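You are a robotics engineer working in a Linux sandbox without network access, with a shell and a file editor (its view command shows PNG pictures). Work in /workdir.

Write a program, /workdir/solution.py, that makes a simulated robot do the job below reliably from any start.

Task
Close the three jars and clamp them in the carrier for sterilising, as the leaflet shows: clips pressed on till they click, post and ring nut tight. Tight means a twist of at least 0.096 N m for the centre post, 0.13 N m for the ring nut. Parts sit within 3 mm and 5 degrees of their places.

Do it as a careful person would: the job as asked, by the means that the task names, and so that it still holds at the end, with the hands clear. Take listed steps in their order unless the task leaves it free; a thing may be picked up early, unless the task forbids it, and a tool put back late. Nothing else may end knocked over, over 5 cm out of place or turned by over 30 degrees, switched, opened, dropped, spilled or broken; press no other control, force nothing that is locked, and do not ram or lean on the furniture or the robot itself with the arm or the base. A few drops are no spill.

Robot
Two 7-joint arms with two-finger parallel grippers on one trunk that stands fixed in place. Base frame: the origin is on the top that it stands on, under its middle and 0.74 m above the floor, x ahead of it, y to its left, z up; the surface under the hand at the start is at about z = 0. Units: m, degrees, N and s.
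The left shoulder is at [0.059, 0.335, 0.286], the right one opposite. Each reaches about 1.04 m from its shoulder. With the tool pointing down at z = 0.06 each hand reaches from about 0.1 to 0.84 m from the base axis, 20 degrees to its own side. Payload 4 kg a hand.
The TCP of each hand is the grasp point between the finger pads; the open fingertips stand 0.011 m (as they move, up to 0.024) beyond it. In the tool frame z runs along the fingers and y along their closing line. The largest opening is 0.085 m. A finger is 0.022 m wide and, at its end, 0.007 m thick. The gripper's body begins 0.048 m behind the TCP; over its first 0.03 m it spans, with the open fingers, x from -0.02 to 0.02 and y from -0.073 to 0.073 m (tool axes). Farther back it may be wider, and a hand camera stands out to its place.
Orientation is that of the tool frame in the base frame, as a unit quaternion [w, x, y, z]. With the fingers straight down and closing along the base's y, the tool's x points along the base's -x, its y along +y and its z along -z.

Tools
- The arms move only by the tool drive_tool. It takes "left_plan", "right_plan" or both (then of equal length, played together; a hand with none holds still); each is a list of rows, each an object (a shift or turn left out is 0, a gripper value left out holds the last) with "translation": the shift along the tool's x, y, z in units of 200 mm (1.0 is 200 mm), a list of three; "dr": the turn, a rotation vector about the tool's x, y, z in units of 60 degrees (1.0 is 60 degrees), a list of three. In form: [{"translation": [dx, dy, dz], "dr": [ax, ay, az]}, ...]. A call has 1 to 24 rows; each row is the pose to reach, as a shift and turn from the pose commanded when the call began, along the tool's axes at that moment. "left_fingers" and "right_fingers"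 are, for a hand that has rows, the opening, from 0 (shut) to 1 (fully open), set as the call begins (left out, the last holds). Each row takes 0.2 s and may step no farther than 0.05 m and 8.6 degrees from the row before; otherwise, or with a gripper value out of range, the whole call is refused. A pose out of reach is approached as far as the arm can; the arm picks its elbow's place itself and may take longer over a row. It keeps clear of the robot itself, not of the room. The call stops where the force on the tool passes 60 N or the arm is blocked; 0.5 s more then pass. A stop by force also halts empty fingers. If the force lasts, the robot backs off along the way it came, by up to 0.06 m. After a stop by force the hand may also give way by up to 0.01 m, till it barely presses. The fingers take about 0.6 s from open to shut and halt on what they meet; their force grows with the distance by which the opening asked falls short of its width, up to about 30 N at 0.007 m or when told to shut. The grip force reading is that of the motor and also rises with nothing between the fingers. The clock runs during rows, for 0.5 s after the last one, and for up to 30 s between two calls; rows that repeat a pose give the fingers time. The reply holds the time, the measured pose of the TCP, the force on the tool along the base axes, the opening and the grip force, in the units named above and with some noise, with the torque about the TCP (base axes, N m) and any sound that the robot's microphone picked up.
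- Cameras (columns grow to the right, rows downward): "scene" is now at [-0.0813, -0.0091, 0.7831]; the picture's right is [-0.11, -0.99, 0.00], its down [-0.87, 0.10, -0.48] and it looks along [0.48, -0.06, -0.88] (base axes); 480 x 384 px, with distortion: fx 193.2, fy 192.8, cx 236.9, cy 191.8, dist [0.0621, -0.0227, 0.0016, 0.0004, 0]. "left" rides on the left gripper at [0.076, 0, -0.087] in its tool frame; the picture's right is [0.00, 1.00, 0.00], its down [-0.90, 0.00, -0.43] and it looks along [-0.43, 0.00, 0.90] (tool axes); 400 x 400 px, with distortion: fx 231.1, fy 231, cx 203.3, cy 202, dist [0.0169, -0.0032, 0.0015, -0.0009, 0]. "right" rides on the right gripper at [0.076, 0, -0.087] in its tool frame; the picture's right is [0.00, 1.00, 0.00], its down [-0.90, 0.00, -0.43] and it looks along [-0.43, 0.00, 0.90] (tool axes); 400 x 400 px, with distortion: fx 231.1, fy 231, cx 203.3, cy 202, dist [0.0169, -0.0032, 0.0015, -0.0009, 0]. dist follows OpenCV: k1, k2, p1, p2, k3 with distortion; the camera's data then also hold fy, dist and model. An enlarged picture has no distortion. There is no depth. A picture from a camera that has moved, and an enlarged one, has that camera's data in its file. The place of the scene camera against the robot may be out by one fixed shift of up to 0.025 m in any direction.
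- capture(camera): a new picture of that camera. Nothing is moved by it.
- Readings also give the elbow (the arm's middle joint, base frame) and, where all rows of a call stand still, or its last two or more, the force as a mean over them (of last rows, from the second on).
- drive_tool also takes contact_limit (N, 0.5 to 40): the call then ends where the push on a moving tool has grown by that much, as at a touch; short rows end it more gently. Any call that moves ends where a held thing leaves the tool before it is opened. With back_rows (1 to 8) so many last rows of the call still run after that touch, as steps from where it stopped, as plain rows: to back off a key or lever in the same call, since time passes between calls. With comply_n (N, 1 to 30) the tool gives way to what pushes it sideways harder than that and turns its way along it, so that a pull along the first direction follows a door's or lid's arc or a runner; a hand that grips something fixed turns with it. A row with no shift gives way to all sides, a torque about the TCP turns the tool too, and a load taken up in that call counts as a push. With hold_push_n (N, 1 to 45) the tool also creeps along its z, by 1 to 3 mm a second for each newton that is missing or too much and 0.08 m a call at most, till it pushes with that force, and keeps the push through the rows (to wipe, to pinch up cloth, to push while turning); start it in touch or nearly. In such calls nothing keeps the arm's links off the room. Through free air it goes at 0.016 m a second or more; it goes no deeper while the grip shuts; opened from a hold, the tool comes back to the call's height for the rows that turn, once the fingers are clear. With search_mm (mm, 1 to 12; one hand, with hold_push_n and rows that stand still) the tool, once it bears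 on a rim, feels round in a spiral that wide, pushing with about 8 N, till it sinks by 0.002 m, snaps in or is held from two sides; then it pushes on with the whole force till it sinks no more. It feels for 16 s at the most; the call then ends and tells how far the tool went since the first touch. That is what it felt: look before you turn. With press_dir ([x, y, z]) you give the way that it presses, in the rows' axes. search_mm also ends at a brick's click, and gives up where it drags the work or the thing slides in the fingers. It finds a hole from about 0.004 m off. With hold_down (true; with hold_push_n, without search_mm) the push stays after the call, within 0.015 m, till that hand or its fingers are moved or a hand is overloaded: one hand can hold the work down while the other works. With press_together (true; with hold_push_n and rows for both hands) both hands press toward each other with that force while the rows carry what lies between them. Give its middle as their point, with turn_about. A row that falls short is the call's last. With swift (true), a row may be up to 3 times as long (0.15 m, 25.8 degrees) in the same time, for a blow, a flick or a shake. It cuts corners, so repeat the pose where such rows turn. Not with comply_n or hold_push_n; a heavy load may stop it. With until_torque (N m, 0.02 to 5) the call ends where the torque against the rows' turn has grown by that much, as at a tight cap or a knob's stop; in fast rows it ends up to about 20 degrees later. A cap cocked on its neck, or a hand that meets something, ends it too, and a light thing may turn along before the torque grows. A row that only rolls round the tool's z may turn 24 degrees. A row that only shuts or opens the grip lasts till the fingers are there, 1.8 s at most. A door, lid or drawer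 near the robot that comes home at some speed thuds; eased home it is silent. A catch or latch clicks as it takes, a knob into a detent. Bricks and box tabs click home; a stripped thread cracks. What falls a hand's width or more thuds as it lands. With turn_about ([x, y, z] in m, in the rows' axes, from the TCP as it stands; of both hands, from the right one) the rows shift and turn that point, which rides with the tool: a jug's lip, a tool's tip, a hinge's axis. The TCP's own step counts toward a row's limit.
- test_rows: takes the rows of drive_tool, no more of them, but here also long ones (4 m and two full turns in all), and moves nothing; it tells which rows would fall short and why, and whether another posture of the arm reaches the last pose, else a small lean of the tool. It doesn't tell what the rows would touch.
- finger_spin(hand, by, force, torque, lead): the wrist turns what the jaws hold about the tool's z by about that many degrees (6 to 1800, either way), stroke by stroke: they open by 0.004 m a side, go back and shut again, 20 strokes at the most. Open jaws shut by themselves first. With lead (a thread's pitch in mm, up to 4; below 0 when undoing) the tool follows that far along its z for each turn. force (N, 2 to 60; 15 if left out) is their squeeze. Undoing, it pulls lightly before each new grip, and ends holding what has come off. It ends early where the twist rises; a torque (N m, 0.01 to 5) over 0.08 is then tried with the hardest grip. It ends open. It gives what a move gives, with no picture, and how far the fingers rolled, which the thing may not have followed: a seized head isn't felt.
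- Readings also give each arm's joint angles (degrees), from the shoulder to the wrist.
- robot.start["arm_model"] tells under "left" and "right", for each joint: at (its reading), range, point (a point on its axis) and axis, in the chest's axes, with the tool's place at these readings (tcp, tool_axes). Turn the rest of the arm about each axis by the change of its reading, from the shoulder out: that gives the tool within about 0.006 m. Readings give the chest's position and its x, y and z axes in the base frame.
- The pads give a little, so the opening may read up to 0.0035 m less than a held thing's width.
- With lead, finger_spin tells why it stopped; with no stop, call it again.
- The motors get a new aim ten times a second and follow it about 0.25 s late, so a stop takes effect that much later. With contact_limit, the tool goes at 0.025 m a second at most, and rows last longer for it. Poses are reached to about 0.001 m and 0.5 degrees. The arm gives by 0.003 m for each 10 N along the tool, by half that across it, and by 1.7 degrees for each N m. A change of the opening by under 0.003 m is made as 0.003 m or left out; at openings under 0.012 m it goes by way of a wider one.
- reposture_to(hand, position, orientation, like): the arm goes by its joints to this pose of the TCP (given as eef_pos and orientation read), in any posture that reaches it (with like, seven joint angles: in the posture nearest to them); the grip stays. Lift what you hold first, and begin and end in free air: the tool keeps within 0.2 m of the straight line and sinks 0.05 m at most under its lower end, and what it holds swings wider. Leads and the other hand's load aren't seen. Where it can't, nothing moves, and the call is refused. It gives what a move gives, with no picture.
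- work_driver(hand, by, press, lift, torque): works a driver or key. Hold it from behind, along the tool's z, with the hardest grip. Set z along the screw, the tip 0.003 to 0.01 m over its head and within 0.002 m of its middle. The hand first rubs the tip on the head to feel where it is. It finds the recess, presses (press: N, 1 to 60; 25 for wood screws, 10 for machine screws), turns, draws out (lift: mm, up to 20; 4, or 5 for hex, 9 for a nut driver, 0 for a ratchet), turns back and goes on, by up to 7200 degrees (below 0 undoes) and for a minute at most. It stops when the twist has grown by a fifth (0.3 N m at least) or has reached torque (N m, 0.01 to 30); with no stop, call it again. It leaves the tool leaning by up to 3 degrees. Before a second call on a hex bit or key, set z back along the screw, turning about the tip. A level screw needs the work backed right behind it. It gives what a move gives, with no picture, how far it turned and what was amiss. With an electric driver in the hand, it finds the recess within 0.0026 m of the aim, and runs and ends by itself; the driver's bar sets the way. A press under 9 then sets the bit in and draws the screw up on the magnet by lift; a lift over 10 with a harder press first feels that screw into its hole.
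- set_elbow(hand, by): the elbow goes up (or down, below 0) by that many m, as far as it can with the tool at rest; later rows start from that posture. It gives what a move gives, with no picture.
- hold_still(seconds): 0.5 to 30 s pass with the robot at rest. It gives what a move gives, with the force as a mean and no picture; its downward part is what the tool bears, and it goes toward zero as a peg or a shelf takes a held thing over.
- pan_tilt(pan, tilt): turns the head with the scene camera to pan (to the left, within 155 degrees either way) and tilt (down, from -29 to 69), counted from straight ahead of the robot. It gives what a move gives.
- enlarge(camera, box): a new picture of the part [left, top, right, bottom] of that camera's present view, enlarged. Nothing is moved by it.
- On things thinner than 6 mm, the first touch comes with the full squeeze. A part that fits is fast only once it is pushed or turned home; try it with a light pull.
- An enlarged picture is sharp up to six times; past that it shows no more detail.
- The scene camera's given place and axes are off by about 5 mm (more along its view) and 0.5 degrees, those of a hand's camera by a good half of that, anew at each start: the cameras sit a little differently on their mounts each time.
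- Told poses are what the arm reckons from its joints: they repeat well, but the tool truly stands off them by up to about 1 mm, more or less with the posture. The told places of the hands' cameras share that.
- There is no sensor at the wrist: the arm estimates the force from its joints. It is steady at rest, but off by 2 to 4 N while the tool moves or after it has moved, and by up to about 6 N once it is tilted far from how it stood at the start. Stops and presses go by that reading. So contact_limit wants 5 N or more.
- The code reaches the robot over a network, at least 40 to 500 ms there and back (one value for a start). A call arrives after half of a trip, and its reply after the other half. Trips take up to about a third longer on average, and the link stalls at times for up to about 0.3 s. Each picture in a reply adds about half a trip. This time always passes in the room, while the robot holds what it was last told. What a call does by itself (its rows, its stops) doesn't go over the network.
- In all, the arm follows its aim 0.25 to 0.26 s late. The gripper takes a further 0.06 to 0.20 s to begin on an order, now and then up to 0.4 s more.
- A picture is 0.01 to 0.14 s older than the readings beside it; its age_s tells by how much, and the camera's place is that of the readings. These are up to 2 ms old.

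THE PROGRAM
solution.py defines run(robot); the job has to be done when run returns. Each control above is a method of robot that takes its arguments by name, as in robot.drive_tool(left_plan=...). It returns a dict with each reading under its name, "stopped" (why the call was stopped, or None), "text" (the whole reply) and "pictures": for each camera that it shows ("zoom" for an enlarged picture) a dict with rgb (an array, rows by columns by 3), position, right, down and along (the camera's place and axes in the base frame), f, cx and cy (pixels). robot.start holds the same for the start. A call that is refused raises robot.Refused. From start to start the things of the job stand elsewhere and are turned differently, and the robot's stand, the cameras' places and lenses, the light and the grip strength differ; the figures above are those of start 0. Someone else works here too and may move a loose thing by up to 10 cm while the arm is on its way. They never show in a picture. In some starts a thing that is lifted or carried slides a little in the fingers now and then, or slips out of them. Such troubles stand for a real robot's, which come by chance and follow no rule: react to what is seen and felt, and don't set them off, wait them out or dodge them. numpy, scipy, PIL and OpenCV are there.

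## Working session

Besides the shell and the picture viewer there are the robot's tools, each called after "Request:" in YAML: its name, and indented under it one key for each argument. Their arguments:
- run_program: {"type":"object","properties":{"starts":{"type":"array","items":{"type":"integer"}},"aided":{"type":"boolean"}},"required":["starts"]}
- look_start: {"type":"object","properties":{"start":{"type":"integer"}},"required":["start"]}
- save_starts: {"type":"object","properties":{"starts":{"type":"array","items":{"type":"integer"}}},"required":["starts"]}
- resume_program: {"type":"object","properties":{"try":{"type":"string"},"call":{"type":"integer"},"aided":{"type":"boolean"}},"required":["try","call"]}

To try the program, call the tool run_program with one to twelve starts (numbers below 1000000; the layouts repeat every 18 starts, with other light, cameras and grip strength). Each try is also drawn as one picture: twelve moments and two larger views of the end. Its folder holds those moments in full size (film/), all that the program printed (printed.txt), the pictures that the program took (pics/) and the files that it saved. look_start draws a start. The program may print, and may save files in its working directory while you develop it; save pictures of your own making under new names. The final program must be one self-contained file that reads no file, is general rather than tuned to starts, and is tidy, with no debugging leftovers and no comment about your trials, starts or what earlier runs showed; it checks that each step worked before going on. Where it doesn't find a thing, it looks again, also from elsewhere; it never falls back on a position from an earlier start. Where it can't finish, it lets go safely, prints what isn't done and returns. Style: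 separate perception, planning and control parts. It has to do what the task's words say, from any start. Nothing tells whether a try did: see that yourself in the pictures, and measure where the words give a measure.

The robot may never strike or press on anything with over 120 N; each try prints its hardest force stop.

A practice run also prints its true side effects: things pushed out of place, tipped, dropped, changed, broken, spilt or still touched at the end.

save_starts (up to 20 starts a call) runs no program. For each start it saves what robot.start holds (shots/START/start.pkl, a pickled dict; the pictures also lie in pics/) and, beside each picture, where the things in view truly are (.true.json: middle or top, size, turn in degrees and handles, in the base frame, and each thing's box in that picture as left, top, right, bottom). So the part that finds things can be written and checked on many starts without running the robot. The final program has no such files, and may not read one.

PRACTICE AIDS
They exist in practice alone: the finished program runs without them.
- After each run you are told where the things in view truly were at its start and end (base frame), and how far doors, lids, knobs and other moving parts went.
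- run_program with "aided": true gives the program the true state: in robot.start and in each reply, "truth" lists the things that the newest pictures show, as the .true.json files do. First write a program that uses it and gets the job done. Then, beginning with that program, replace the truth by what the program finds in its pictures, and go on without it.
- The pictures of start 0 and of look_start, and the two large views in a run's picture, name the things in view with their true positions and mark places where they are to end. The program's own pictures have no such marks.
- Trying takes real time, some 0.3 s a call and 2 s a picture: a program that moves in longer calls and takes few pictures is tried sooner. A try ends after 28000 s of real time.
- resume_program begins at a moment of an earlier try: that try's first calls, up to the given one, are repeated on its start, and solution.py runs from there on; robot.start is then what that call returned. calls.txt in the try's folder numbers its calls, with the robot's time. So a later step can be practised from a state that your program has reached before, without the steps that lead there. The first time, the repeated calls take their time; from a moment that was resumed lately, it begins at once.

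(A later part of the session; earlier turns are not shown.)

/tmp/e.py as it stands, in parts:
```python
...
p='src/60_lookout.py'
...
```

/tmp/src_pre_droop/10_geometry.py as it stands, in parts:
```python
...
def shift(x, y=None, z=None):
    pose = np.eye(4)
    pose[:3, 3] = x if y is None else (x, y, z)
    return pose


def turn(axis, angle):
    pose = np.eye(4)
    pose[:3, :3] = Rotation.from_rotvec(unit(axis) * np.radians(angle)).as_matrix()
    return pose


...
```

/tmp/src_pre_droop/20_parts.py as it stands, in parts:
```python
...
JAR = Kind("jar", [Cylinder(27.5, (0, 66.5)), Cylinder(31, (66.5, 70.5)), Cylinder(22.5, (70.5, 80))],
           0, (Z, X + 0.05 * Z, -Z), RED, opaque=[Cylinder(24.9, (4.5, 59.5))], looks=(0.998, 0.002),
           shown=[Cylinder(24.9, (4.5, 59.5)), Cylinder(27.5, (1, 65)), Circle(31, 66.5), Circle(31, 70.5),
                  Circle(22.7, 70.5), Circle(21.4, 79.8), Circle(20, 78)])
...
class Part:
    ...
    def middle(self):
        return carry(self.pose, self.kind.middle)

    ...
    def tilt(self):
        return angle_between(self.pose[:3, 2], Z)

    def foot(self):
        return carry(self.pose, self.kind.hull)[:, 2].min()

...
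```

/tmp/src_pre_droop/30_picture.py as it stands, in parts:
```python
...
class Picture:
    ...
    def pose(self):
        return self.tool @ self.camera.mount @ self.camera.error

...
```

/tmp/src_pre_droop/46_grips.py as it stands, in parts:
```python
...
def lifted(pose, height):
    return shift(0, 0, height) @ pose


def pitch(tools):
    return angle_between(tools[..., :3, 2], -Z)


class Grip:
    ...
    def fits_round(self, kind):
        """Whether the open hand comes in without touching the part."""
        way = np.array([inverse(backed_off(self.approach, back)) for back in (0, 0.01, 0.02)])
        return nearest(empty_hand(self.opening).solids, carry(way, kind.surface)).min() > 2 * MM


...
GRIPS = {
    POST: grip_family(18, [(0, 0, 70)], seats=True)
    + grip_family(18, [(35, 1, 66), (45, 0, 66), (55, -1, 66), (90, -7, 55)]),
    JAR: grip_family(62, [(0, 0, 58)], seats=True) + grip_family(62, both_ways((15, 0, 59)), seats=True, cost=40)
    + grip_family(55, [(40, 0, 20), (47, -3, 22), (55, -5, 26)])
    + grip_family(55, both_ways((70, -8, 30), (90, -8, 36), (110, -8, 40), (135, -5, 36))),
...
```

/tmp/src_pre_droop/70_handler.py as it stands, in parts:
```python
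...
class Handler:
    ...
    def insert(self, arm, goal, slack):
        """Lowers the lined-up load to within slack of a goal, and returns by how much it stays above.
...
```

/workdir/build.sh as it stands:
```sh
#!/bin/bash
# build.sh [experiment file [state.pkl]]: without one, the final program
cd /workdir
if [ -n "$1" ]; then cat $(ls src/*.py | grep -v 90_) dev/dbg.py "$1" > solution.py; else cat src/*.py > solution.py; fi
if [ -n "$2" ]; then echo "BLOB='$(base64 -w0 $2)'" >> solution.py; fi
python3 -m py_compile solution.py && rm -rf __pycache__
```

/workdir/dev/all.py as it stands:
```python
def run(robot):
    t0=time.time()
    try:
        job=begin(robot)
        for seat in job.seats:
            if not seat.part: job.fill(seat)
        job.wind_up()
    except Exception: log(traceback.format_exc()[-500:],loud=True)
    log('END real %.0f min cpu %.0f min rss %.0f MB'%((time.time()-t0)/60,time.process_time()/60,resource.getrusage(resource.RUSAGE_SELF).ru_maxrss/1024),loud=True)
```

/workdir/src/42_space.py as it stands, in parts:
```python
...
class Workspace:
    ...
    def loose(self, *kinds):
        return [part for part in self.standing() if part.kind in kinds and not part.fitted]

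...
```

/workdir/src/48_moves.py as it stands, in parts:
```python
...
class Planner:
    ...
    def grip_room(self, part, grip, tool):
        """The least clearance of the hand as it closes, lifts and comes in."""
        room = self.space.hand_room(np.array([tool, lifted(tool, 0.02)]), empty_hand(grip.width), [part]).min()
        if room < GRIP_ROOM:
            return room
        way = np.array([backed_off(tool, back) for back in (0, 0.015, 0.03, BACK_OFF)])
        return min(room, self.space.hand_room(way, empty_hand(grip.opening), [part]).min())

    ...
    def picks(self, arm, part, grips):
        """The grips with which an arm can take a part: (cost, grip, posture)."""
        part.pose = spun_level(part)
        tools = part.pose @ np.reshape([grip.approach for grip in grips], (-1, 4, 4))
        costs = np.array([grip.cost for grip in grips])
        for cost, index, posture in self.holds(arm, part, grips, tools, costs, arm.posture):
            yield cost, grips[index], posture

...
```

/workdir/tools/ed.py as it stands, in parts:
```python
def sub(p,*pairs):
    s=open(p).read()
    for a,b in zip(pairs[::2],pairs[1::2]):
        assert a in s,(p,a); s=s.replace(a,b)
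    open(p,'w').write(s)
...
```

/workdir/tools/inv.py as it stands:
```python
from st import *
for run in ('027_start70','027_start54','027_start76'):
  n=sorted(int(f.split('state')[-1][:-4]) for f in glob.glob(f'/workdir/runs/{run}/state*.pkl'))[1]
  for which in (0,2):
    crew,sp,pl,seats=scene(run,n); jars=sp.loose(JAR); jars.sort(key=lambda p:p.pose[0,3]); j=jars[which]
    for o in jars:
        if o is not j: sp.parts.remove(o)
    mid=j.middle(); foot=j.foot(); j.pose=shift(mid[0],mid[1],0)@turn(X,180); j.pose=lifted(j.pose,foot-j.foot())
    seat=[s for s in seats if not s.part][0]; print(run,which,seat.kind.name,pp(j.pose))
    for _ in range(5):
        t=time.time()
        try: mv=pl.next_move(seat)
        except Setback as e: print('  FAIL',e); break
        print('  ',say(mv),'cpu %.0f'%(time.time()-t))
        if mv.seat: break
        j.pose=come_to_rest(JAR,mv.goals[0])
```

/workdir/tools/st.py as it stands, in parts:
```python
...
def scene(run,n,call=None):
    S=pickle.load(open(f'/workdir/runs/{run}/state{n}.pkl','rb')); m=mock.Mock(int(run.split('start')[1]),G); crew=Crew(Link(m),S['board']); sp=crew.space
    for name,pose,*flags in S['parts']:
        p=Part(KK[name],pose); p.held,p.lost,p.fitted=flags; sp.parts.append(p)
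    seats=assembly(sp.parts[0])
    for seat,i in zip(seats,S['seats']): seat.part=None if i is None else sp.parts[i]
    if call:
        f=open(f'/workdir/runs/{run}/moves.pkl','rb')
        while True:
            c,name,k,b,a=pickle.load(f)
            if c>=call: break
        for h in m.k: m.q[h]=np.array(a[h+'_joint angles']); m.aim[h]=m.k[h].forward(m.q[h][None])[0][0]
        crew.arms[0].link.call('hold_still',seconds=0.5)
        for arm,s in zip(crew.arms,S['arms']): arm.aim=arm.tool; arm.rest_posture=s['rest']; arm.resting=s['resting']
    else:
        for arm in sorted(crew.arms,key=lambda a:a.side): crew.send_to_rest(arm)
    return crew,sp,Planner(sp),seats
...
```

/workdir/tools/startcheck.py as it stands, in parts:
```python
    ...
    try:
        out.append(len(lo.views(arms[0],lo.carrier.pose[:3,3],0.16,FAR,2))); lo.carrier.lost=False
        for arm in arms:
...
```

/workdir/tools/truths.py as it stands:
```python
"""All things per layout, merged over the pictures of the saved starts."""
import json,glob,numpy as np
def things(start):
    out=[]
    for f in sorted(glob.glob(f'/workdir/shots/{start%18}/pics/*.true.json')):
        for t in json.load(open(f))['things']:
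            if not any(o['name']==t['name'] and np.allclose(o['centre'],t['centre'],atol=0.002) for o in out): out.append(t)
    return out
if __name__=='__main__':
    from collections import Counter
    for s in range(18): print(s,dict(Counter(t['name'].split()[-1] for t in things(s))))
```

```bash
cd /workdir && cat src/48_moves.py src/46_grips.py
```

```text
# ======================================================================================
# Planning: the assembly and the moves that build it
# ======================================================================================

ANY_YAW = range(0, 360, 15)
MAX_PITCH, MAX_SLOPE = 60, 32
GRIP_ROOM = 2.5 * MM


class Seat:
    """The place of one part: an offset from its base, and the yaws it may have, in the carrier's axes.

    rise is the height above that place at which the part comes clear of it. Lengths are given in millimetres.
    """

    def __init__(self, kind, carrier, base, offset, rise, yaws=ANY_YAW):
        self.kind, self.carrier, self.base, self.yaws = kind, carrier, base, yaws
        self.offset, self.rise, self.part = np.array(offset) * MM, rise * MM, None

    def support(self):
        return self.base.part if self.base else self.carrier

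    def poses(self):
        origin = frame(self.support().pose[:3, 3], self.carrier.pose[:3, 1], Z) @ shift(self.offset)
        return np.array([origin @ turn(Z, yaw) for yaw in self.yaws])

    def nearest_pose(self, pose):
        """The pose on the seat that is turned most like a given one."""
        if self.yaws is ANY_YAW:
            return frame(self.poses()[0, :3, 3], pose[:3, 1], Z)
        return min(self.poses(), key=lambda goal: gap(pose, goal)[1])


def assembly(carrier):
    """The seats, in the order of the leaflet."""
    post = Seat(POST, carrier, None, (0, 0, 14.3), 14.7)
    jars = [Seat(JAR, carrier, None, ring[:3, 3] / MM + 8.7 * Z, 14) for ring in RING_PLACES]
    holder = Seat(HOLDER, carrier, post, (0, 0, 98.5), 25.8, (0, 120, 240))
    return [post, *jars,
            *(Seat(SEAL, carrier, jar, (0, 0, 70.5), 9.5, [bearing(jar.offset)]) for jar in jars),
            *(Seat(LID, carrier, jar, (0, 0, 73), 7) for jar in jars),
            *(Seat(CLIP, carrier, jar, (0, 0, 63), 25, (30, 210)) for jar in jars),
            holder, Seat(NUT, carrier, holder, (0, 0, 16.2), 10.6)]


def way_in(kind, goal):
    """The poses through which a part comes to its seat, to be let go in the last of them.

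    A seal fits too closely to go on level. With its far side tipped up, its inner edge by the tab is
    hooked against the jar's neck; that leaves all the play to the far side, which is then rolled down.
    Last, it draws the jar back to the middle of its ring.
    """
    if kind is not SEAL:
        return [goal]
    inner_edge = shift(SEAL.solids[0].bore * X)
    steps = (3.5, 13.5, 12), (3.5, 4, 12), (-2.3, 3.2, 12), (-2.3, 1.3, 0), (0.3, 1.3, 0)
    return [goal @ inner_edge @ shift(outward * MM, 0, height * MM) @ turn(Y, lean) @ inverse(inner_edge)
            for outward, height, lean in steps]


def way_down(goal, grip, seat=None):
    """The tool's poses as it sets a part down, on its seat or on the board, and draws back."""
    tools = (way_in(seat.kind, goal) if seat else [goal]) @ grip
    return [lifted(goal @ grip, seat.rise + 0.016 if seat else 0.02), *tools, backed_off(tools[-1])]


def resting_on(kind, attitude, spot):
    """The pose in which a kind, turned as given, has its middle over a spot and touches that spot's level."""
    pose = shift(spot) @ attitude @ shift(-kind.middle)
    return lifted(pose, spot[2] - carry(pose, kind.hull)[:, 2].min())


def come_to_rest(kind, pose):
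    """The pose that a part takes on the board once it is let go: that of the nearest of its rests."""
    up = max((pose[:3, :3] @ (rest * (side, side, 1)) for rest in kind.rests for side in (1, -1)), key=lambda up: up[2])
    attitude = turn(np.cross(up, Z), angle_between(up, Z)) @ shift(-pose[:3, 3]) @ pose
    return resting_on(kind, attitude, np.r_[carry(pose, kind.middle)[:2], BOARD_TOP])


def with_up(up):
    """Attitudes, turned all ways, in which a direction of a part points up."""
    return [turn(Z, yaw) @ inverse(frame(np.zeros(3), np.cross(up, Z + 0.1 * X), up)) for yaw in range(0, 360, 30)]


def spun_level(part):
    """A part's pose, where it is round spun about its axis till its y is level."""
    if part.kind.period or part.tilt() < 3:
        return part.pose
    return frame(part.pose[:3, 3], np.cross(Z, part.pose[:3, 2]), part.pose[:3, 2])


class Move:
    """An arm comes along a way, takes a part with a grip and sets it down at one of the goals, maybe on a seat."""

    def __init__(self, arm, part, grip, way, goals, cost, seat):
        self.arm, self.part, self.grip, self.way = arm, part, grip, way
        self.goals, self.cost, self.seat = goals, cost, seat


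class Planner:
    """Finds the next move that brings a part nearer to its seat. It rates no more than PATIENCE poses for each way."""

    PATIENCE = 2500
    SPOTS = np.r_[grid(ticks(-0.125, 0.125, 0.05), (-0.27, -0.23, -0.19, -0.15, 0.15, 0.19, 0.23), (BOARD_TOP,)),
                  grid((-0.115,), (-0.1, -0.05, 0, 0.05, 0.1), (BOARD_TOP,))]

    def __init__(self, space):
        self.space, self.failed, self.rated, self.patience = space, [], {}, self.PATIENCE

    def shun(self, move):
        """Makes moves dear that take or leave a part much as this one did."""
        self.failed += [(move.arm, move.way[2]), (move.arm, move.goals[0] @ move.grip.pose)]

    def failures(self, arm, tools):
        return sum((norm(tools[:, :3, 3] - tool[:3, 3]) < 0.03) & (turns_between(tools, tool) < 25)
                   for other, tool in self.failed if other is arm)

    def usable(self, arm, tools):
        """Whether the hand points far enough down, closes nearly level and is within reach."""
        level = np.abs(tools[:, 2, 1]) < np.sin(np.radians(MAX_SLOPE))
        return (pitch(tools) < MAX_PITCH) & level & arm.kinematics.within_reach(tools)

    def grip_room(self, part, grip, tool):
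        """The least clearance of the hand as it closes, lifts and comes in."""
        room = self.space.hand_room(np.array([tool, lifted(tool, 0.02)]), empty_hand(grip.width), [part]).min()
        if room < GRIP_ROOM:
            return room
        way = np.array([backed_off(tool, back) for back in (0, 0.015, 0.03, BACK_OFF)])
        return min(room, self.space.hand_room(way, empty_hand(grip.opening), [part]).min())

    def rate(self, arm, part, grip, tool):
        """The hand's clearance with a grip at a pose, and the arm's stances for it."""
        key = arm, part, grip.width, *np.round(tool[:3].ravel(), 4)
        if key not in self.rated:
            room = self.grip_room(part, grip, tool)
            self.rated[key] = room, arm.router.stances(tool) if room > GRIP_ROOM else (np.zeros((0, 7)), np.zeros(0))
            self.patience -= 1
        return self.rated[key]

    def holds(self, arm, part, grips, tools, costs, posture):
        """Ways to hold a part with the tool in some poses, each with its grip: (cost, index, posture).

        They are rated in batches, the likelier ones first, and each batch is given with its best first.
        """
        def rated(indices):
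            for index in itertools.takewhile(lambda _: self.patience > 0, indices):
                room, stances = self.rate(arm, part, grips[index], tools[index])
                effort, taken = easiest(stances, posture)
                if np.isfinite(effort):
                    yield costs[index] + 15000 * max(0, 0.009 - room) + 0.7 * effort, index, taken

        costs = costs + 0.5 * pitch(tools) + 300 * np.abs(tools[:, 2, 1]) + 200 * self.failures(arm, tools)
        order = np.argsort(costs + 0.3 * turns_between(tools, arm.kinematics.forward(posture[None])[0][0]))
        self.patience -= 0.5
        holds = rated(order[self.usable(arm, tools)[order]])
        while batch := sorted(itertools.islice(holds, 14), key=lambda hold: hold[0]):
            yield from batch

    def picks(self, arm, part, grips):
        """The grips with which an arm can take a part: (cost, grip, posture)."""
        part.pose = spun_level(part)
        tools = part.pose @ np.reshape([grip.approach for grip in grips], (-1, 4, 4))
        costs = np.array([grip.cost for grip in grips])
        for cost, index, posture in self.holds(arm, part, grips, tools, costs, arm.posture):
            yield cost, grips[index], posture

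    def places(self, arm, part, grip, goals, posture, seat):
        """The goals at which a part so held can be set down: (cost, index)."""
        costs = 3 * angle_between(goals[:, :3, 2], Z) + 1500 * np.maximum(0, -self.space.aside(arm, goals[:, :3, 3]))
        for cost, index, _ in self.holds(arm, part, [grip] * len(goals), goals @ grip.pose, costs, posture):
            if arm.router.can_follow(way_down(goals[index], grip.pose, seat)):
                yield cost, index

    def way_to(self, part, grip):
        """The tool's poses as it comes from above the clutter, takes a part and lifts it."""
        tool = part.pose @ grip.approach
        height = self.space.clutter() + 5 * MM - empty_hand(grip.opening).lowest(backed_off(tool)[None])[0]
        return [lifted(backed_off(tool), max(height, 0)), backed_off(tool), tool, lifted(tool, 0.03)]

    def can_take(self, arm, part, grip, way):
        """Whether the arm can go all the way, and the part has room to turn in line with the fingers."""
        turned = carry(way[2] @ inverse(grip.pose), part.kind.outline)
        room = nearest(self.space.ground + self.space.booth + MAST, turned).min()
        return room > -3 * MM and arm.router.can_follow(way)

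    def moves(self, arm, part, grips, goals, seat=None, leads_on=lambda index: True):
        """Moves that bring a part to a goal, on a seat or else to one from which it can be taken further."""
        for cost, grip, posture in self.picks(arm, part, grips):
            way = self.way_to(part, grip)
            if self.can_take(arm, part, grip, way):
                places = (place for place in self.places(arm, part, grip, goals, posture, seat) if leads_on(place[1]))
                for extra, first in itertools.islice(places, 1):
                    others = (goals[index] for _, index in itertools.islice(places, 3))
                    yield Move(arm, part, grip, way, itertools.chain([goals[first]], others), cost + extra, seat)

    def spots(self, arm, part):
        """A few free places on the board, well apart, where an arm works at ease."""
        spots = carry(self.space.board, self.SPOTS)
        room = nearest(self.space.solids([part]), spots + 0.01 * Z)
        room = np.minimum(room, self.space.furniture_room(spots) - 0.04) - part.kind.radius
        free = (room > 0.012) & (norm((spots - arm.kinematics.shoulder)[:, :2]) > 0.3)
        order = np.argsort(norm(self.SPOTS - (0.01, 0.2 * arm.sign, 0)) - 6 * np.minimum(room, 0.04))
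        chosen = []
        for spot in spots[order[free[order]]]:
            if all(norm(spot - other) > 0.07 for other in chosen):
                chosen.append(spot)
        return chosen[:5]

    def seating(self, arm, part, seat):
        return self.moves(arm, part, [grip for grip in GRIPS[part.kind] if grip.seats], seat.poses(), seat)

    def relocation(self, arm, part, seat, grips, attitudes, next_ways):
        """Moves to a spot on the board, in one of some attitudes, from which one of some ways leads on."""
        @functools.cache
        def leads_on(index):
            pose, part.pose = part.pose, come_to_rest(part.kind, goals[index])
            found = any(any(way(self.space.arms_for(part.middle(), arm)[0], part, seat)) for way in next_ways)
            part.pose = pose
            return found

        goals = [resting_on(part.kind, attitude, spot) for spot in self.spots(arm, part) for attitude in attitudes]
        return self.moves(arm, part, grips, np.reshape(goals, (-1, 4, 4)), leads_on=leads_on)

    def standing_up(self, arm, part, seat):
        """Moves that leave a part standing, or leaning so little that it comes to stand."""
        attitudes = [turn(Z, yaw) @ turn(heading(way), lean) for lean in SAFE_LEANS.get(part.kind, (0,))
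                     for way in range(0, 360, 30 if lean else 360) for yaw in range(0, 360, 30)]
        return self.relocation(arm, part, seat, GRIPS[part.kind], attitudes, [self.seating])

    def laying_aside(self, arm, part, seat, grips=None, further=()):
        """Moves that leave a part lying flat, or else as it lies now, but so that it can be seated or stood up next."""
        flat = [attitude for rest in part.kind.rests[1:2] if abs(rest[2]) < 0.5
                for side in (1, -1) for attitude in with_up(rest * (side, side, 1))]
        for attitudes in (flat, with_up(part.pose[2, :3])):
            yield from self.relocation(arm, part, seat, GRIPS[part.kind] if grips is None else grips, attitudes,
                                       further or [self.seating, self.standing_up])

    def fetching(self, arm, part, seat):
        """Moves that only get a part into the open, where it can be turned as needed."""
        return self.laying_aside(arm, part, seat, further=[self.laying_aside])

    def digging_out(self, arm, part, seat):
        return self.laying_aside(arm, part, seat, skew_grips(part.kind), [self.standing_up, self.laying_aside])

    def next_move(self, seat):
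        """The simplest move for any of the loose parts that belong on a seat; one on the carrier goes first."""
        self.rated.clear()
        parts = self.space.loose(seat.kind)
        parts = [part for part in parts if norm((part.middle() - seat.carrier.middle())[:2]) < CARRIER.radius] or parts
        stages = (self.seating,), (self.standing_up, self.laying_aside, self.fetching), (self.digging_out,)
        for choice, way in (pair for ways in stages for pair in itertools.product((0, 1), ways)):
            moves = []
            for part in parts:
                self.patience = self.PATIENCE
                moves += itertools.islice(way(self.space.arms_for(part.middle())[choice], part, seat), 3)
            if moves:
                move, self.patience = min(moves, key=lambda move: move.cost), self.PATIENCE
                move.goals = list(move.goals)
                return move
        raise Unreachable(f"no {seat.kind.name} can be reached")


# ======================================================================================
# Planning: grips
# ======================================================================================

DOWN = np.diag([-1.0, 1, -1, 1])
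BACK_OFF = 0.045


def backed_off(tool, distance=BACK_OFF):
    return tool @ shift(0, 0, -distance)


def lifted(pose, height):
    return shift(0, 0, height) @ pose


def pitch(tools):
    return angle_between(tools[..., :3, 2], -Z)


class Grip:
    """A way to hold a kind of part: the tool's pose in the part's frame, and the width between the pads.

    seats tells whether the part can be fitted to its place with this grip. approach is the tool's pose before
    the fingers close; where it differs, they turn the part in line as they do.
    """

    def __init__(self, fingertips, width, seats, cost):
        self.pose = self.approach = backed_off(fingertips, fingertip(width))
        self.width, self.opening, self.seats, self.cost = width, min(width + 12 * MM, FULL_OPENING), seats, cost

    def askew(self, axis, angle):
        twin = copy.copy(self)
        twin.approach = self.pose @ turned_about(np.eye(4), (fingertip(self.width) - 6 * MM) * Z, axis, angle)
        twin.opening, twin.cost = self.opening + 0.35 * MM * angle, self.cost + 5 * angle
        return twin

    def fits_round(self, kind):
        """Whether the open hand comes in without touching the part."""
        way = np.array([inverse(backed_off(self.approach, back)) for back in (0, 0.01, 0.02)])
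        return nearest(empty_hand(self.opening).solids, carry(way, kind.surface)).min() > 2 * MM


def grip_family(width, tips, turns=range(0, 360, 15), axes=np.eye(4), seats=False, cost=0):
    """Grips from above some axes, closing along their y and turned about their z.

    Each tip gives the tool's lean towards x and the x and z of the fingertips; lengths are in millimetres.
    """
    return [Grip(axes @ turn(Z, angle) @ shift(x * MM, 0, z * MM) @ turn(Y, lean) @ DOWN, width * MM, seats, cost)
            for angle in turns for lean, x, z in tips]


def both_ways(*tips):
    return [(side * lean, side * x, z) for lean, x, z in tips for side in ((1, -1) if lean else (1,))]


def leg_pinches():
    """Grips on one leg of a clip, from its edge or its tip; they get it out of a corner."""
    tips = [(lean, *(11 * heading(lean)[:2] - (22.5, 5.5))) for lean in range(0, 91, 15)]
    tips += [(-15, -9, -2.7), (-30, -6, 0)]
    return [grip for leg, side, flip in itertools.product((1, -1), repeat=3) for grip in grip_family(
        3.6, [(flip * lean, flip * x, z) for lean, x, z in tips], (90 - 90 * flip,),
        frame(leg * 32.2 * MM * X, -side * X, side * Y), cost=150)]


ALONG_X, ALONG_Y = (90, 270), (0, 180)
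TAB_TIPS = [(0, 44.5, -4), (-15, 45.1, -1.2), (-25, 45.5, 0.6), (-29, 45.5, 1.4), (-35, 45.5, 2.5)]
GRIPS = {
    POST: grip_family(18, [(0, 0, 70)], seats=True)
    + grip_family(18, [(35, 1, 66), (45, 0, 66), (55, -1, 66), (90, -7, 55)]),
    JAR: grip_family(62, [(0, 0, 58)], seats=True) + grip_family(62, both_ways((15, 0, 59)), seats=True, cost=40)
    + grip_family(55, [(40, 0, 20), (47, -3, 22), (55, -5, 26)])
    + grip_family(55, both_ways((70, -8, 30), (90, -8, 36), (110, -8, 40), (135, -5, 36))),
    SEAL: grip_family(10, TAB_TIPS, (0,), seats=True)
    + grip_family(10, [(-lean, -x, z) for lean, x, z in TAB_TIPS], (180,), seats=True, cost=60)
    + grip_family(10, [(0, 44.5, 0.7), (-15, 44, 3.5)], (0,), seats=True, cost=400)
    + grip_family(10, [(0, -44.5, 0.7), (15, -44, 3.5)], (180,), seats=True, cost=460),
    LID: grip_family(61.4, [(0, 0, 2.5)], seats=True)
    + grip_family(61.4, both_ways((15, -3, 5), (25, -4, 6.7), (35, -5, 8.5), (45, -5.5, 10)), seats=True, cost=60),
    CLIP: grip_family(18, [(0, 0, 28.8)], ALONG_X, seats=True)
    + grip_family(68, both_ways((35, 3.5, 12), (45, 2.3, 12), (55, 0.8, 13), (70, -1.7, 16), (90, -5.5, 15),
                                (110, -1.7, 16)), ALONG_X)
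    + grip_family(18, both_ways((35, 3.5, 32.3), (45, 2.3, 34.8), (90, -5.5, 40.5)), ALONG_X, cost=40)
    + grip_family(14, both_ways((0, 0, 20), (15, 0, 21), (30, 0, 22), (45, 0, 22)), ALONG_Y)
    + [grip for side in (1, -1) for grip in grip_family(
        14, both_ways((0, 0, -5.5), (15, 0, -2.7), (28, 0, -0.4)), ALONG_Y, shift(0, 0, 33 * MM) @ turn(X, side * 90))]
    + leg_pinches(),
    HOLDER: grip_family(28, both_ways((0, 0, 5.5), (15, 0, 8.2)), seats=True),
    NUT: grip_family(6.4, [(0, 0, 19)], ALONG_Y, seats=True) + grip_family(6.4, both_ways((25, 0, 32)), ALONG_Y)
    + grip_family(27.8, both_ways((75, -3, 7.5), (90, -6, 7), (105, -4, 6)), range(0, 360, 10)),
}
SEAL_PRESSES = [grip_family(52, [(0, 0, 2.5)], (side * 45, side * 225)) for side in (1, -1)]
SAFE_LEANS = {NUT: (0, 12, 22), JAR: (0, 10)}


@functools.cache
def skew_grips(kind):
    """Grips that come in askew on the thin places of a kind, for where there is no room for any other."""
    grips = [grip.askew(turn(Y, way)[:3, 0], angle) for grip in GRIPS[kind] if grip.width < 15 * MM
             for angle in (18, 33) for way in range(0, 360, 45)]
    return [grip for grip in grips if grip.fits_round(kind)]
```

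```bash
cd /workdir/tools && export OMP_NUM_THREADS=1 && sed -i "s/m=mock.Mock(int(run.split('start')\[1\]),G)/m=mock.Mock(int(run.split('start')[1])%18,G)/" st.py && timeout 550 python3 inv.py
```

```text
027_start70 0 jar (178,26,81|y0 t180)
  FAIL no jar can be reached
027_start70 2 jar (355,123,90|y0 t180)
  FAIL no jar can be reached
027_start54 0 jar (247,106,90|y0 t180)
  FAIL no jar can be reached
027_start54 2 jar (469,152,90|y0 t180)
  FAIL no jar can be reached
027_start76 0 jar (169,140,90|y0 t180)
  FAIL no jar can be reached
027_start76 2 jar (445,116,90|y0 t180)
  FAIL no jar can be reached
```

```bash
cd /workdir/tools && export OMP_NUM_THREADS=1 && grep -n "^JAR\b" -A4 ../src/20_parts.py; grep -n "rests" ../src/*.py | cut -c1-170; cat > /tmp/inv2.py <<'E'
import sys; sys.path.insert(0,'/workdir/tools')
from st import *
crew,sp,pl,seats=scene('027_start54',263); jars=sp.loose(JAR); jars.sort(key=lambda p:p.pose[0,3]); j=jars[1]
for o in jars:
    if o is not j: sp.parts.remove(o)
mid=j.middle(); foot=j.foot(); j.pose=shift(mid[0],mid[1],0)@turn(X,180); j.pose=lifted(j.pose,foot-j.foot())
arm=crew.arms[0]; print(JAR.rests)
P=list(itertools.islice(pl.picks(arm,j,GRIPS[JAR]),5)); print([(round(c),round(pitch(j.pose@g.pose))) for c,g,_ in P],pl.patience)
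g=[g for g in GRIPS[JAR] if pitch(j.pose@g.pose)<60]; print(len(g),[round(pl.grip_room(j,x,j.pose@x.pose)*1e3) for x in g][:10],[x.fits_round(JAR) for x in g[:2]])
E
python3 /tmp/inv2.py
```

```text
47:JAR = Kind("jar", [Cylinder(27.5, (0, 66.5)), Cylinder(31, (66.5, 70.5)), Cylinder(22.5, (70.5, 80))],
48-           0, (Z, X + 0.05 * Z, -Z), RED, opaque=[Cylinder(24.9, (4.5, 59.5))], looks=(0.998, 0.002),
49-           shown=[Cylinder(24.9, (4.5, 59.5)), Cylinder(27.5, (1, 65)), Circle(31, 66.5), Circle(31, 70.5),
50-                  Circle(22.7, 70.5), Circle(21.4, 79.8), Circle(20, 78)])
51-SEAL = Kind("seal", [Cylinder(30.5, (0, 2.5), 23.1), block((30, 37.7), (-5, 5), (0, 2.5))],
../src/20_parts.py:14:    rests are the directions in its frame that may point up when it lies on the table.
../src/20_parts.py:19:    def __init__(self, name, solids, period, rests=(Z,), colour=None, shown=None, opaque=None, spacing=2 * MM,
../src/20_parts.py:21:        self.name, self.solids, self.period, self.rests, self.colour = name, solids, period, unit(rests), colour
../src/34_search.py:133:    """Poses of a kind in all its rests and turns, with its middle above the origin and its foot at z = 0."""
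../src/34_search.py:135:    for rest in kind.rests:
../src/34_search.py:181:    """Likely poses of a kind that rests in any attitude near a point: (rating, pose), the best first."""
../src/34_search.py:200:    """The best fit of a kind that rests in any attitude near a point.
../src/48_moves.py:74:    """The pose that a part takes on the board once it is let go: that of the nearest of its rests."""
../src/48_moves.py:75:    up = max((pose[:3, :3] @ (rest * (side, side, 1)) for rest in kind.rests for side in (1, -1)), key=lambda up: up[2])
../src/48_moves.py:232:        flat = [attitude for rest in part.kind.rests[1:2] if abs(rest[2]) < 0.5
../src/50_arm.py:187:    """The two arms. One works while the other rests out of its way."""
[[ 0.  0.  1.]
 [ 1.  0.  0.]
 [-0. -0. -1.]]
[] 2451.5
96 [-11, 20, 30, 30, -11, 20, 30, 30, -11, 20] [np.True_, np.True_]
```

```bash
cd /workdir/tools && export OMP_NUM_THREADS=1 && grep -n "def tilt" -A2 ../src/20_parts.py; grep -n "tilt()" ../src/*.py | cut -c1-160; python3 - <<'E'
from ed import *
sub('/workdir/src/48_moves.py','if part.kind.period or part.tilt() < 3:','if part.kind.period or not 3 < part.tilt() < 177:')
E
cd .. && ./build.sh && cd tools && timeout 550 python3 inv.py; sed -n 128,223p ../src/34_search.py
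```

```text
85:    def tilt(self):
86-        return angle_between(self.pose[:3, 2], Z)
87-
../src/48_moves.py:87:    if part.kind.period or part.tilt() < 3:
../src/60_lookout.py:232:        on_sticks = kind is SEAL and part.tilt() < 1 and abs(part.foot() - BOARD_TOP - STICK_HEIGHT) < 1 * MM
027_start70 0 jar (178,26,81|y0 t180)
   left jar (178,26,81|y0 t180) w55/0 pitch 45->48 DOWN ['(435,169,38|y60 t87)', '(300,115,38|y30 t87)', '(415,175,38|y90 t87)'] cost 411 cpu 4
   left jar (435,169,38|y-120 t87) w55/0 pitch 32->55 DOWN ['(415,135,10|y-120 t0)', '(265,95,10|y-120 t0)', '(271,98,15|y-150 t10)'] cost 134 cpu 2
   left jar (415,135,10|y-120 t0) w62/0 pitch 0->0 SEAT ['(434,-5,19|y-120 t0)', '(434,-5,19|y-135 t0)', '(434,-5,19|y-105 t0)'] cost 41 cpu 1
027_start70 2 jar (355,123,90|y0 t180)
   left jar (355,123,90|y0 t180) w55/0 pitch 45->48 DOWN ['(415,175,38|y90 t87)', '(435,169,38|y60 t87)', '(285,130,38|y60 t87)'] cost 398 cpu 4
   left jar (415,175,38|y-90 t87) w55/0 pitch 32->55 DOWN ['(415,135,10|y-120 t0)', '(265,95,10|y-120 t0)', '(418,141,15|y-120 t10)'] cost 141 cpu 2
   left jar (415,135,10|y-120 t0) w62/0 pitch 0->0 SEAT ['(434,-5,19|y-120 t0)', '(434,-5,19|y-135 t0)', '(434,-5,19|y-105 t0)'] cost 41 cpu 1
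027_start54 0 jar (247,106,90|y0 t180)
   left jar (247,106,90|y0 t180) w55/0 pitch 45->48 DOWN ['(415,175,38|y90 t87)', '(435,170,38|y60 t87)', '(299,115,38|y30 t87)'] cost 402 cpu 4
   left jar (415,175,38|y-90 t87) w55/0 pitch 32->55 DOWN ['(415,135,10|y-120 t0)', '(265,95,10|y-120 t0)', '(418,141,15|y-120 t10)'] cost 132 cpu 2
   left jar (415,135,10|y-120 t0) w62/0 pitch 0->0 SEAT ['(433,-5,19|y-120 t0)', '(433,-5,19|y-135 t0)', '(433,-5,19|y-150 t0)'] cost 41 cpu 1
027_start54 2 jar (469,152,90|y0 t180)
   left jar (469,152,90|y0 t180) w55/0 pitch 45->50 DOWN ['(285,130,38|y-120 t87)', '(415,175,38|y-90 t87)', '(299,115,38|y-150 t87)'] cost 524 cpu 25
   left jar (285,130,38|y-120 t87) w55/0 pitch 32->55 DOWN ['(415,135,10|y-120 t0)', '(265,95,10|y-150 t0)', '(265,95,10|y-120 t0)'] cost 145 cpu 2
   left jar (415,135,10|y-120 t0) w62/0 pitch 0->0 SEAT ['(433,-5,19|y-120 t0)', '(433,-5,19|y-135 t0)', '(433,-5,19|y-150 t0)'] cost 41 cpu 1
027_start76 0 jar (169,140,90|y0 t180)
   left jar (169,140,90|y0 t180) w55/0 pitch 45->48 DOWN ['(385,169,38|y60 t87)', '(299,115,38|y30 t87)', '(285,129,38|y60 t87)'] cost 400 cpu 4
   left jar (385,169,38|y-120 t87) w55/0 pitch 32->55 DOWN ['(200,45,10|y180 t0)', '(365,135,10|y-120 t0)', '(200,45,10|y-120 t0)'] cost 136 cpu 2
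   left jar (200,45,10|y180 t0) w62/0 pitch 0->0 SEAT ['(384,-7,19|y-135 t0)', '(384,-7,19|y-150 t0)', '(384,-7,19|y-165 t0)'] cost 69 cpu 1
027_start76 2 jar (445,116,90|y0 t180)
   left jar (445,116,90|y0 t180) w55/0 pitch 45->50 DOWN ['(234,65,38|y-150 t87)', '(285,129,38|y-120 t87)', '(385,169,38|y-120 t87)'] cost 519 cpu 32
   left jar (234,65,38|y-150 t87) w55/0 pitch 34->60 DOWN ['(206,45,15|y-150 t10)', '(272,95,15|y-150 t10)', '(268,101,15|y-90 t10)'] cost 387 cpu 2
   left jar (200,45,10|y-150 t0) w62/0 pitch 0->0 SEAT ['(384,-7,19|y-105 t0)', '(384,-7,19|y-120 t0)', '(384,-7,19|y-135 t0)'] cost 69 cpu 1
        return total / np.maximum(views, 0.4)


@functools.cache
def attitudes(kind, leans=(0,)):
    """Poses of a kind in all its rests and turns, with its middle above the origin and its foot at z = 0."""
    poses = []
    for rest in kind.rests:
        level = inverse(frame(np.zeros(3), np.cross(rest, X + 0.1 * Y), rest)) @ shift(-kind.middle)
        span = norm(np.cross(kind.hull - kind.middle, rest)).max()
        for yaw in ticks(0, kind.period if abs(rest[2]) == 1 else 360, np.degrees(7 * MM / span)):
            poses += [turn(heading(yaw + way), lean) @ turn(Z, yaw) @ level
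                      for lean in leans for way in range(0, 360, 45 if lean else 360)]
    poses = np.array(poses)
    poses[:, 2, 3] -= carry(poses, kind.hull)[..., 2].min(1)
    return poses


def difference(kind, a, b):
    """How far two poses of a kind differ, as far as its shape lets one tell."""
    return nearest(kind.solids, carry(inverse(a) @ b, kind.outline)).max()


def coincide(kind, a, b):
    """Whether two poses of a kind can only be those of one and the same part."""
    return difference(kind, a, b) < 4 * MM or nearest(kind.solids, carry(inverse(a) @ b, kind.middle)) < -8 * MM


def peaks(kind, scan, poses, shifts, count, apart):
    """The best rated of some poses and shifts, none of them like a better one."""
    ratings = scan.rate(kind, poses, shifts)
    found = []
    for index in np.argsort(-ratings.max(1))[:30 * count]:
        pose = shift(shifts[ratings[index].argmax()]) @ poses[index]
        if len(found) < count and all(difference(kind, pose, other) > apart for other in found):
            found.append(pose)
    return found


def polished(kind, scan, pose):
    """Climbs from a pose to a better rated one nearby; gives the rating and that pose."""
    for step in (2.5 * MM, 1.5 * MM, 1.0 * MM):
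        middle, moves = carry(pose, kind.middle), grid(*[(-1, 0, 1)] * 3)
        poses = np.tile(np.eye(4), (len(moves), 1, 1))
        poses[:, :3, :3] = Rotation.from_rotvec(1.5 * step / kind.radius * moves).as_matrix()
        poses = shift(middle) @ poses @ shift(-middle) @ pose
        ratings = scan.rate(kind, poses, step * moves)
        best = np.unravel_index(ratings.argmax(), ratings.shape)
        pose = shift(step * moves[best[1]]) @ poses[best[0]]
    return ratings.max(), pose


def guesses(kind, point, pictures, spread=0.014):
    """Likely poses of a kind that rests in any attitude near a point: (rating, pose), the best first."""
    across = ticks(-spread, spread, 3.5 * MM)
    rough = peaks(kind, Scan(pictures, 2.2 * MM), shift(point) @ attitudes(kind, (0, 13, 26)),
                  grid(across, across, (-5 * MM, 0, 5 * MM)), 12, 3 * MM)
    scan = Scan(pictures, 1.0 * MM)
    return sorted((polished(kind, scan, pose) for pose in rough), key=lambda guess: -guess[0])


def clarity(fit):
    """How well a fit shows the part itself, and not just edges of other things: about 1 where it is there."""
    scan, here = Scan([trace.picture for trace in fit.traces], 0.6 * MM), (fit.kind, fit.pose[None], np.zeros((1, 3)))
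    if not scan.edges:
        return 0.0
    share = np.mean([scan.edge_share(*here, picture) for picture in scan.edges])
    colour = np.mean([scan.colour_share(*here, picture) for picture in scan.edges]) if fit.kind.colour else 1
    return np.sqrt(fit.score * max(share, 0)) * min(1, colour / 0.3) / {JAR: 0.27, LID: 0.4}.get(fit.kind, 0.5)


def best_fit(kind, point, pictures, blockers=()):
    """The best fit of a kind that rests in any attitude near a point.

    A jar's filling looks alike from both ends and its glass is faint, so it is also tried the other way round.
    """
    def best(poses):
        fits = [Fit(kind, pose, pictures, reaches=Fit.REACHES[1:], blockers=blockers) for pose in poses]
        return max(fits, key=lambda fit: fit.score)

    fit = best(pose for _, pose in guesses(kind, point, pictures)[:3])
    return best([fit.pose, fit.pose @ JAR_REVERSED]) if kind is JAR else fit


def sightings(kind, scan, places, leans=(0,)):
    """Where in the square patches round some places a kind may lie: (rating, pose), the best first."""
    across = ticks(-PATCH / 2, PATCH / 2, 3.4 * MM)
    shifts, poses, found = grid(across, across, (0,)), attitudes(kind, leans), []
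    for place in places:
        ratings = scan.rate(kind, shift(place) @ poses, shifts)
        best = ratings.max(0).reshape(len(across), -1)
        for index in np.flatnonzero((best == ndimage.maximum_filter(best, 7)) & (best > 0.1)):
            found.append((best.flat[index], shift(place + shifts[index]) @ poses[ratings[:, index].argmax()]))
    return sorted(found, key=lambda sighting: -sighting[0])
```

```bash
cd /workdir && ./build.sh && awk 'length>120{print FILENAME": "FNR}' src/*.py; python3 tools/lint.py 2>&1 | tail -5; cd tools && export OMP_NUM_THREADS=1 && sed -i 's/lo.carrier.lost=False$/lo.carrier.lost=False\n        if not sp.in_booth(arms[1].tool[:3,3]): crew.bring_in(arms[1]); out.append("in")/' startcheck.py && (timeout 500 python3 startcheck.py 0 1 2 3 4 5 6 7 8 22 57 > /tmp/s1.txt & timeout 500 python3 startcheck.py 9 10 11 12 13 14 15 16 17 72 74 > /tmp/s2.txt; wait; cat /tmp/s1.txt /tmp/s2.txt); cd .. && ./build.sh dev/all.py
```

```text
unused ['slanted']
unknown attributes ['Refused', 'start', 'vertices']
unread attributes []
lines 2670 longest 120 over 120: 0
0 [187. -15.] [2, 4, 6, 4, 6] cpu 11 sim 96 calls 56
1 [190.   3.] [2, 4, 6, 4, 6] cpu 15 sim 102 calls 60
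2 [181.  -6.] [2, 4, 6, 4, 6] cpu 10 sim 95 calls 55
3 [201.   8.] [2, 'in', 4, 6, 4, 6] cpu 8 sim 133 calls 67
4 [174.  -7.] [2, 4, 6, 4, 6] cpu 11 sim 124 calls 72
5 [169.  -3.] [2, 4, 6, 4, 6] cpu 18 sim 150 calls 80
6 [202.  68.] [2, 4, 6, 4, 6] cpu 12 sim 103 calls 61
7 [175.  -6.] [2, 4, 6, 4, 6] cpu 17 sim 132 calls 73
8 [191.  52.] [2, 4, 6, 4, 6] cpu 9 sim 109 calls 61
22 [89.  5.] [2, 'in', 4, 6, 4, 6] cpu 10 sim 204 calls 102
57 [116.   6.] [2, 'in', 4, 6, 4, 6] cpu 9 sim 184 calls 80
9 [192.  60.] [2, 4, 6, 4, 6] cpu 13 sim 103 calls 62
10 [175.  -1.] [2, 4, 6, 4, 6] cpu 11 sim 112 calls 66
11 [150.  24.] [2, 4, 6, 4, 6] cpu 9 sim 121 calls 67
12 [132.  -9.] [2, 4, 6, 4, 6] cpu 16 sim 120 calls 65
13 [169.  -2.] [2, 4, 6, 4, 6] cpu 9 sim 108 calls 62
14 [138.  -4.] [2, 4, 6, 4, 6] cpu 8 sim 101 calls 60
15 [170.   1.] [2, 4, 6, 4, 6] cpu 18 sim 151 calls 81
16 [193. -22.] [2, 4, 6, 4, 6] cpu 19 sim 133 calls 72
17 [191. -13.] [2, 4, 6, 4, 6] cpu 10 sim 97 calls 57
72 [187.   6.] [2, 'in', 4, 6, 4, 6] cpu 13 sim 164 calls 83
74 [179.   6.] [2, 'in', 4, 6, 4, 6] cpu 10 sim 172 calls 86
```

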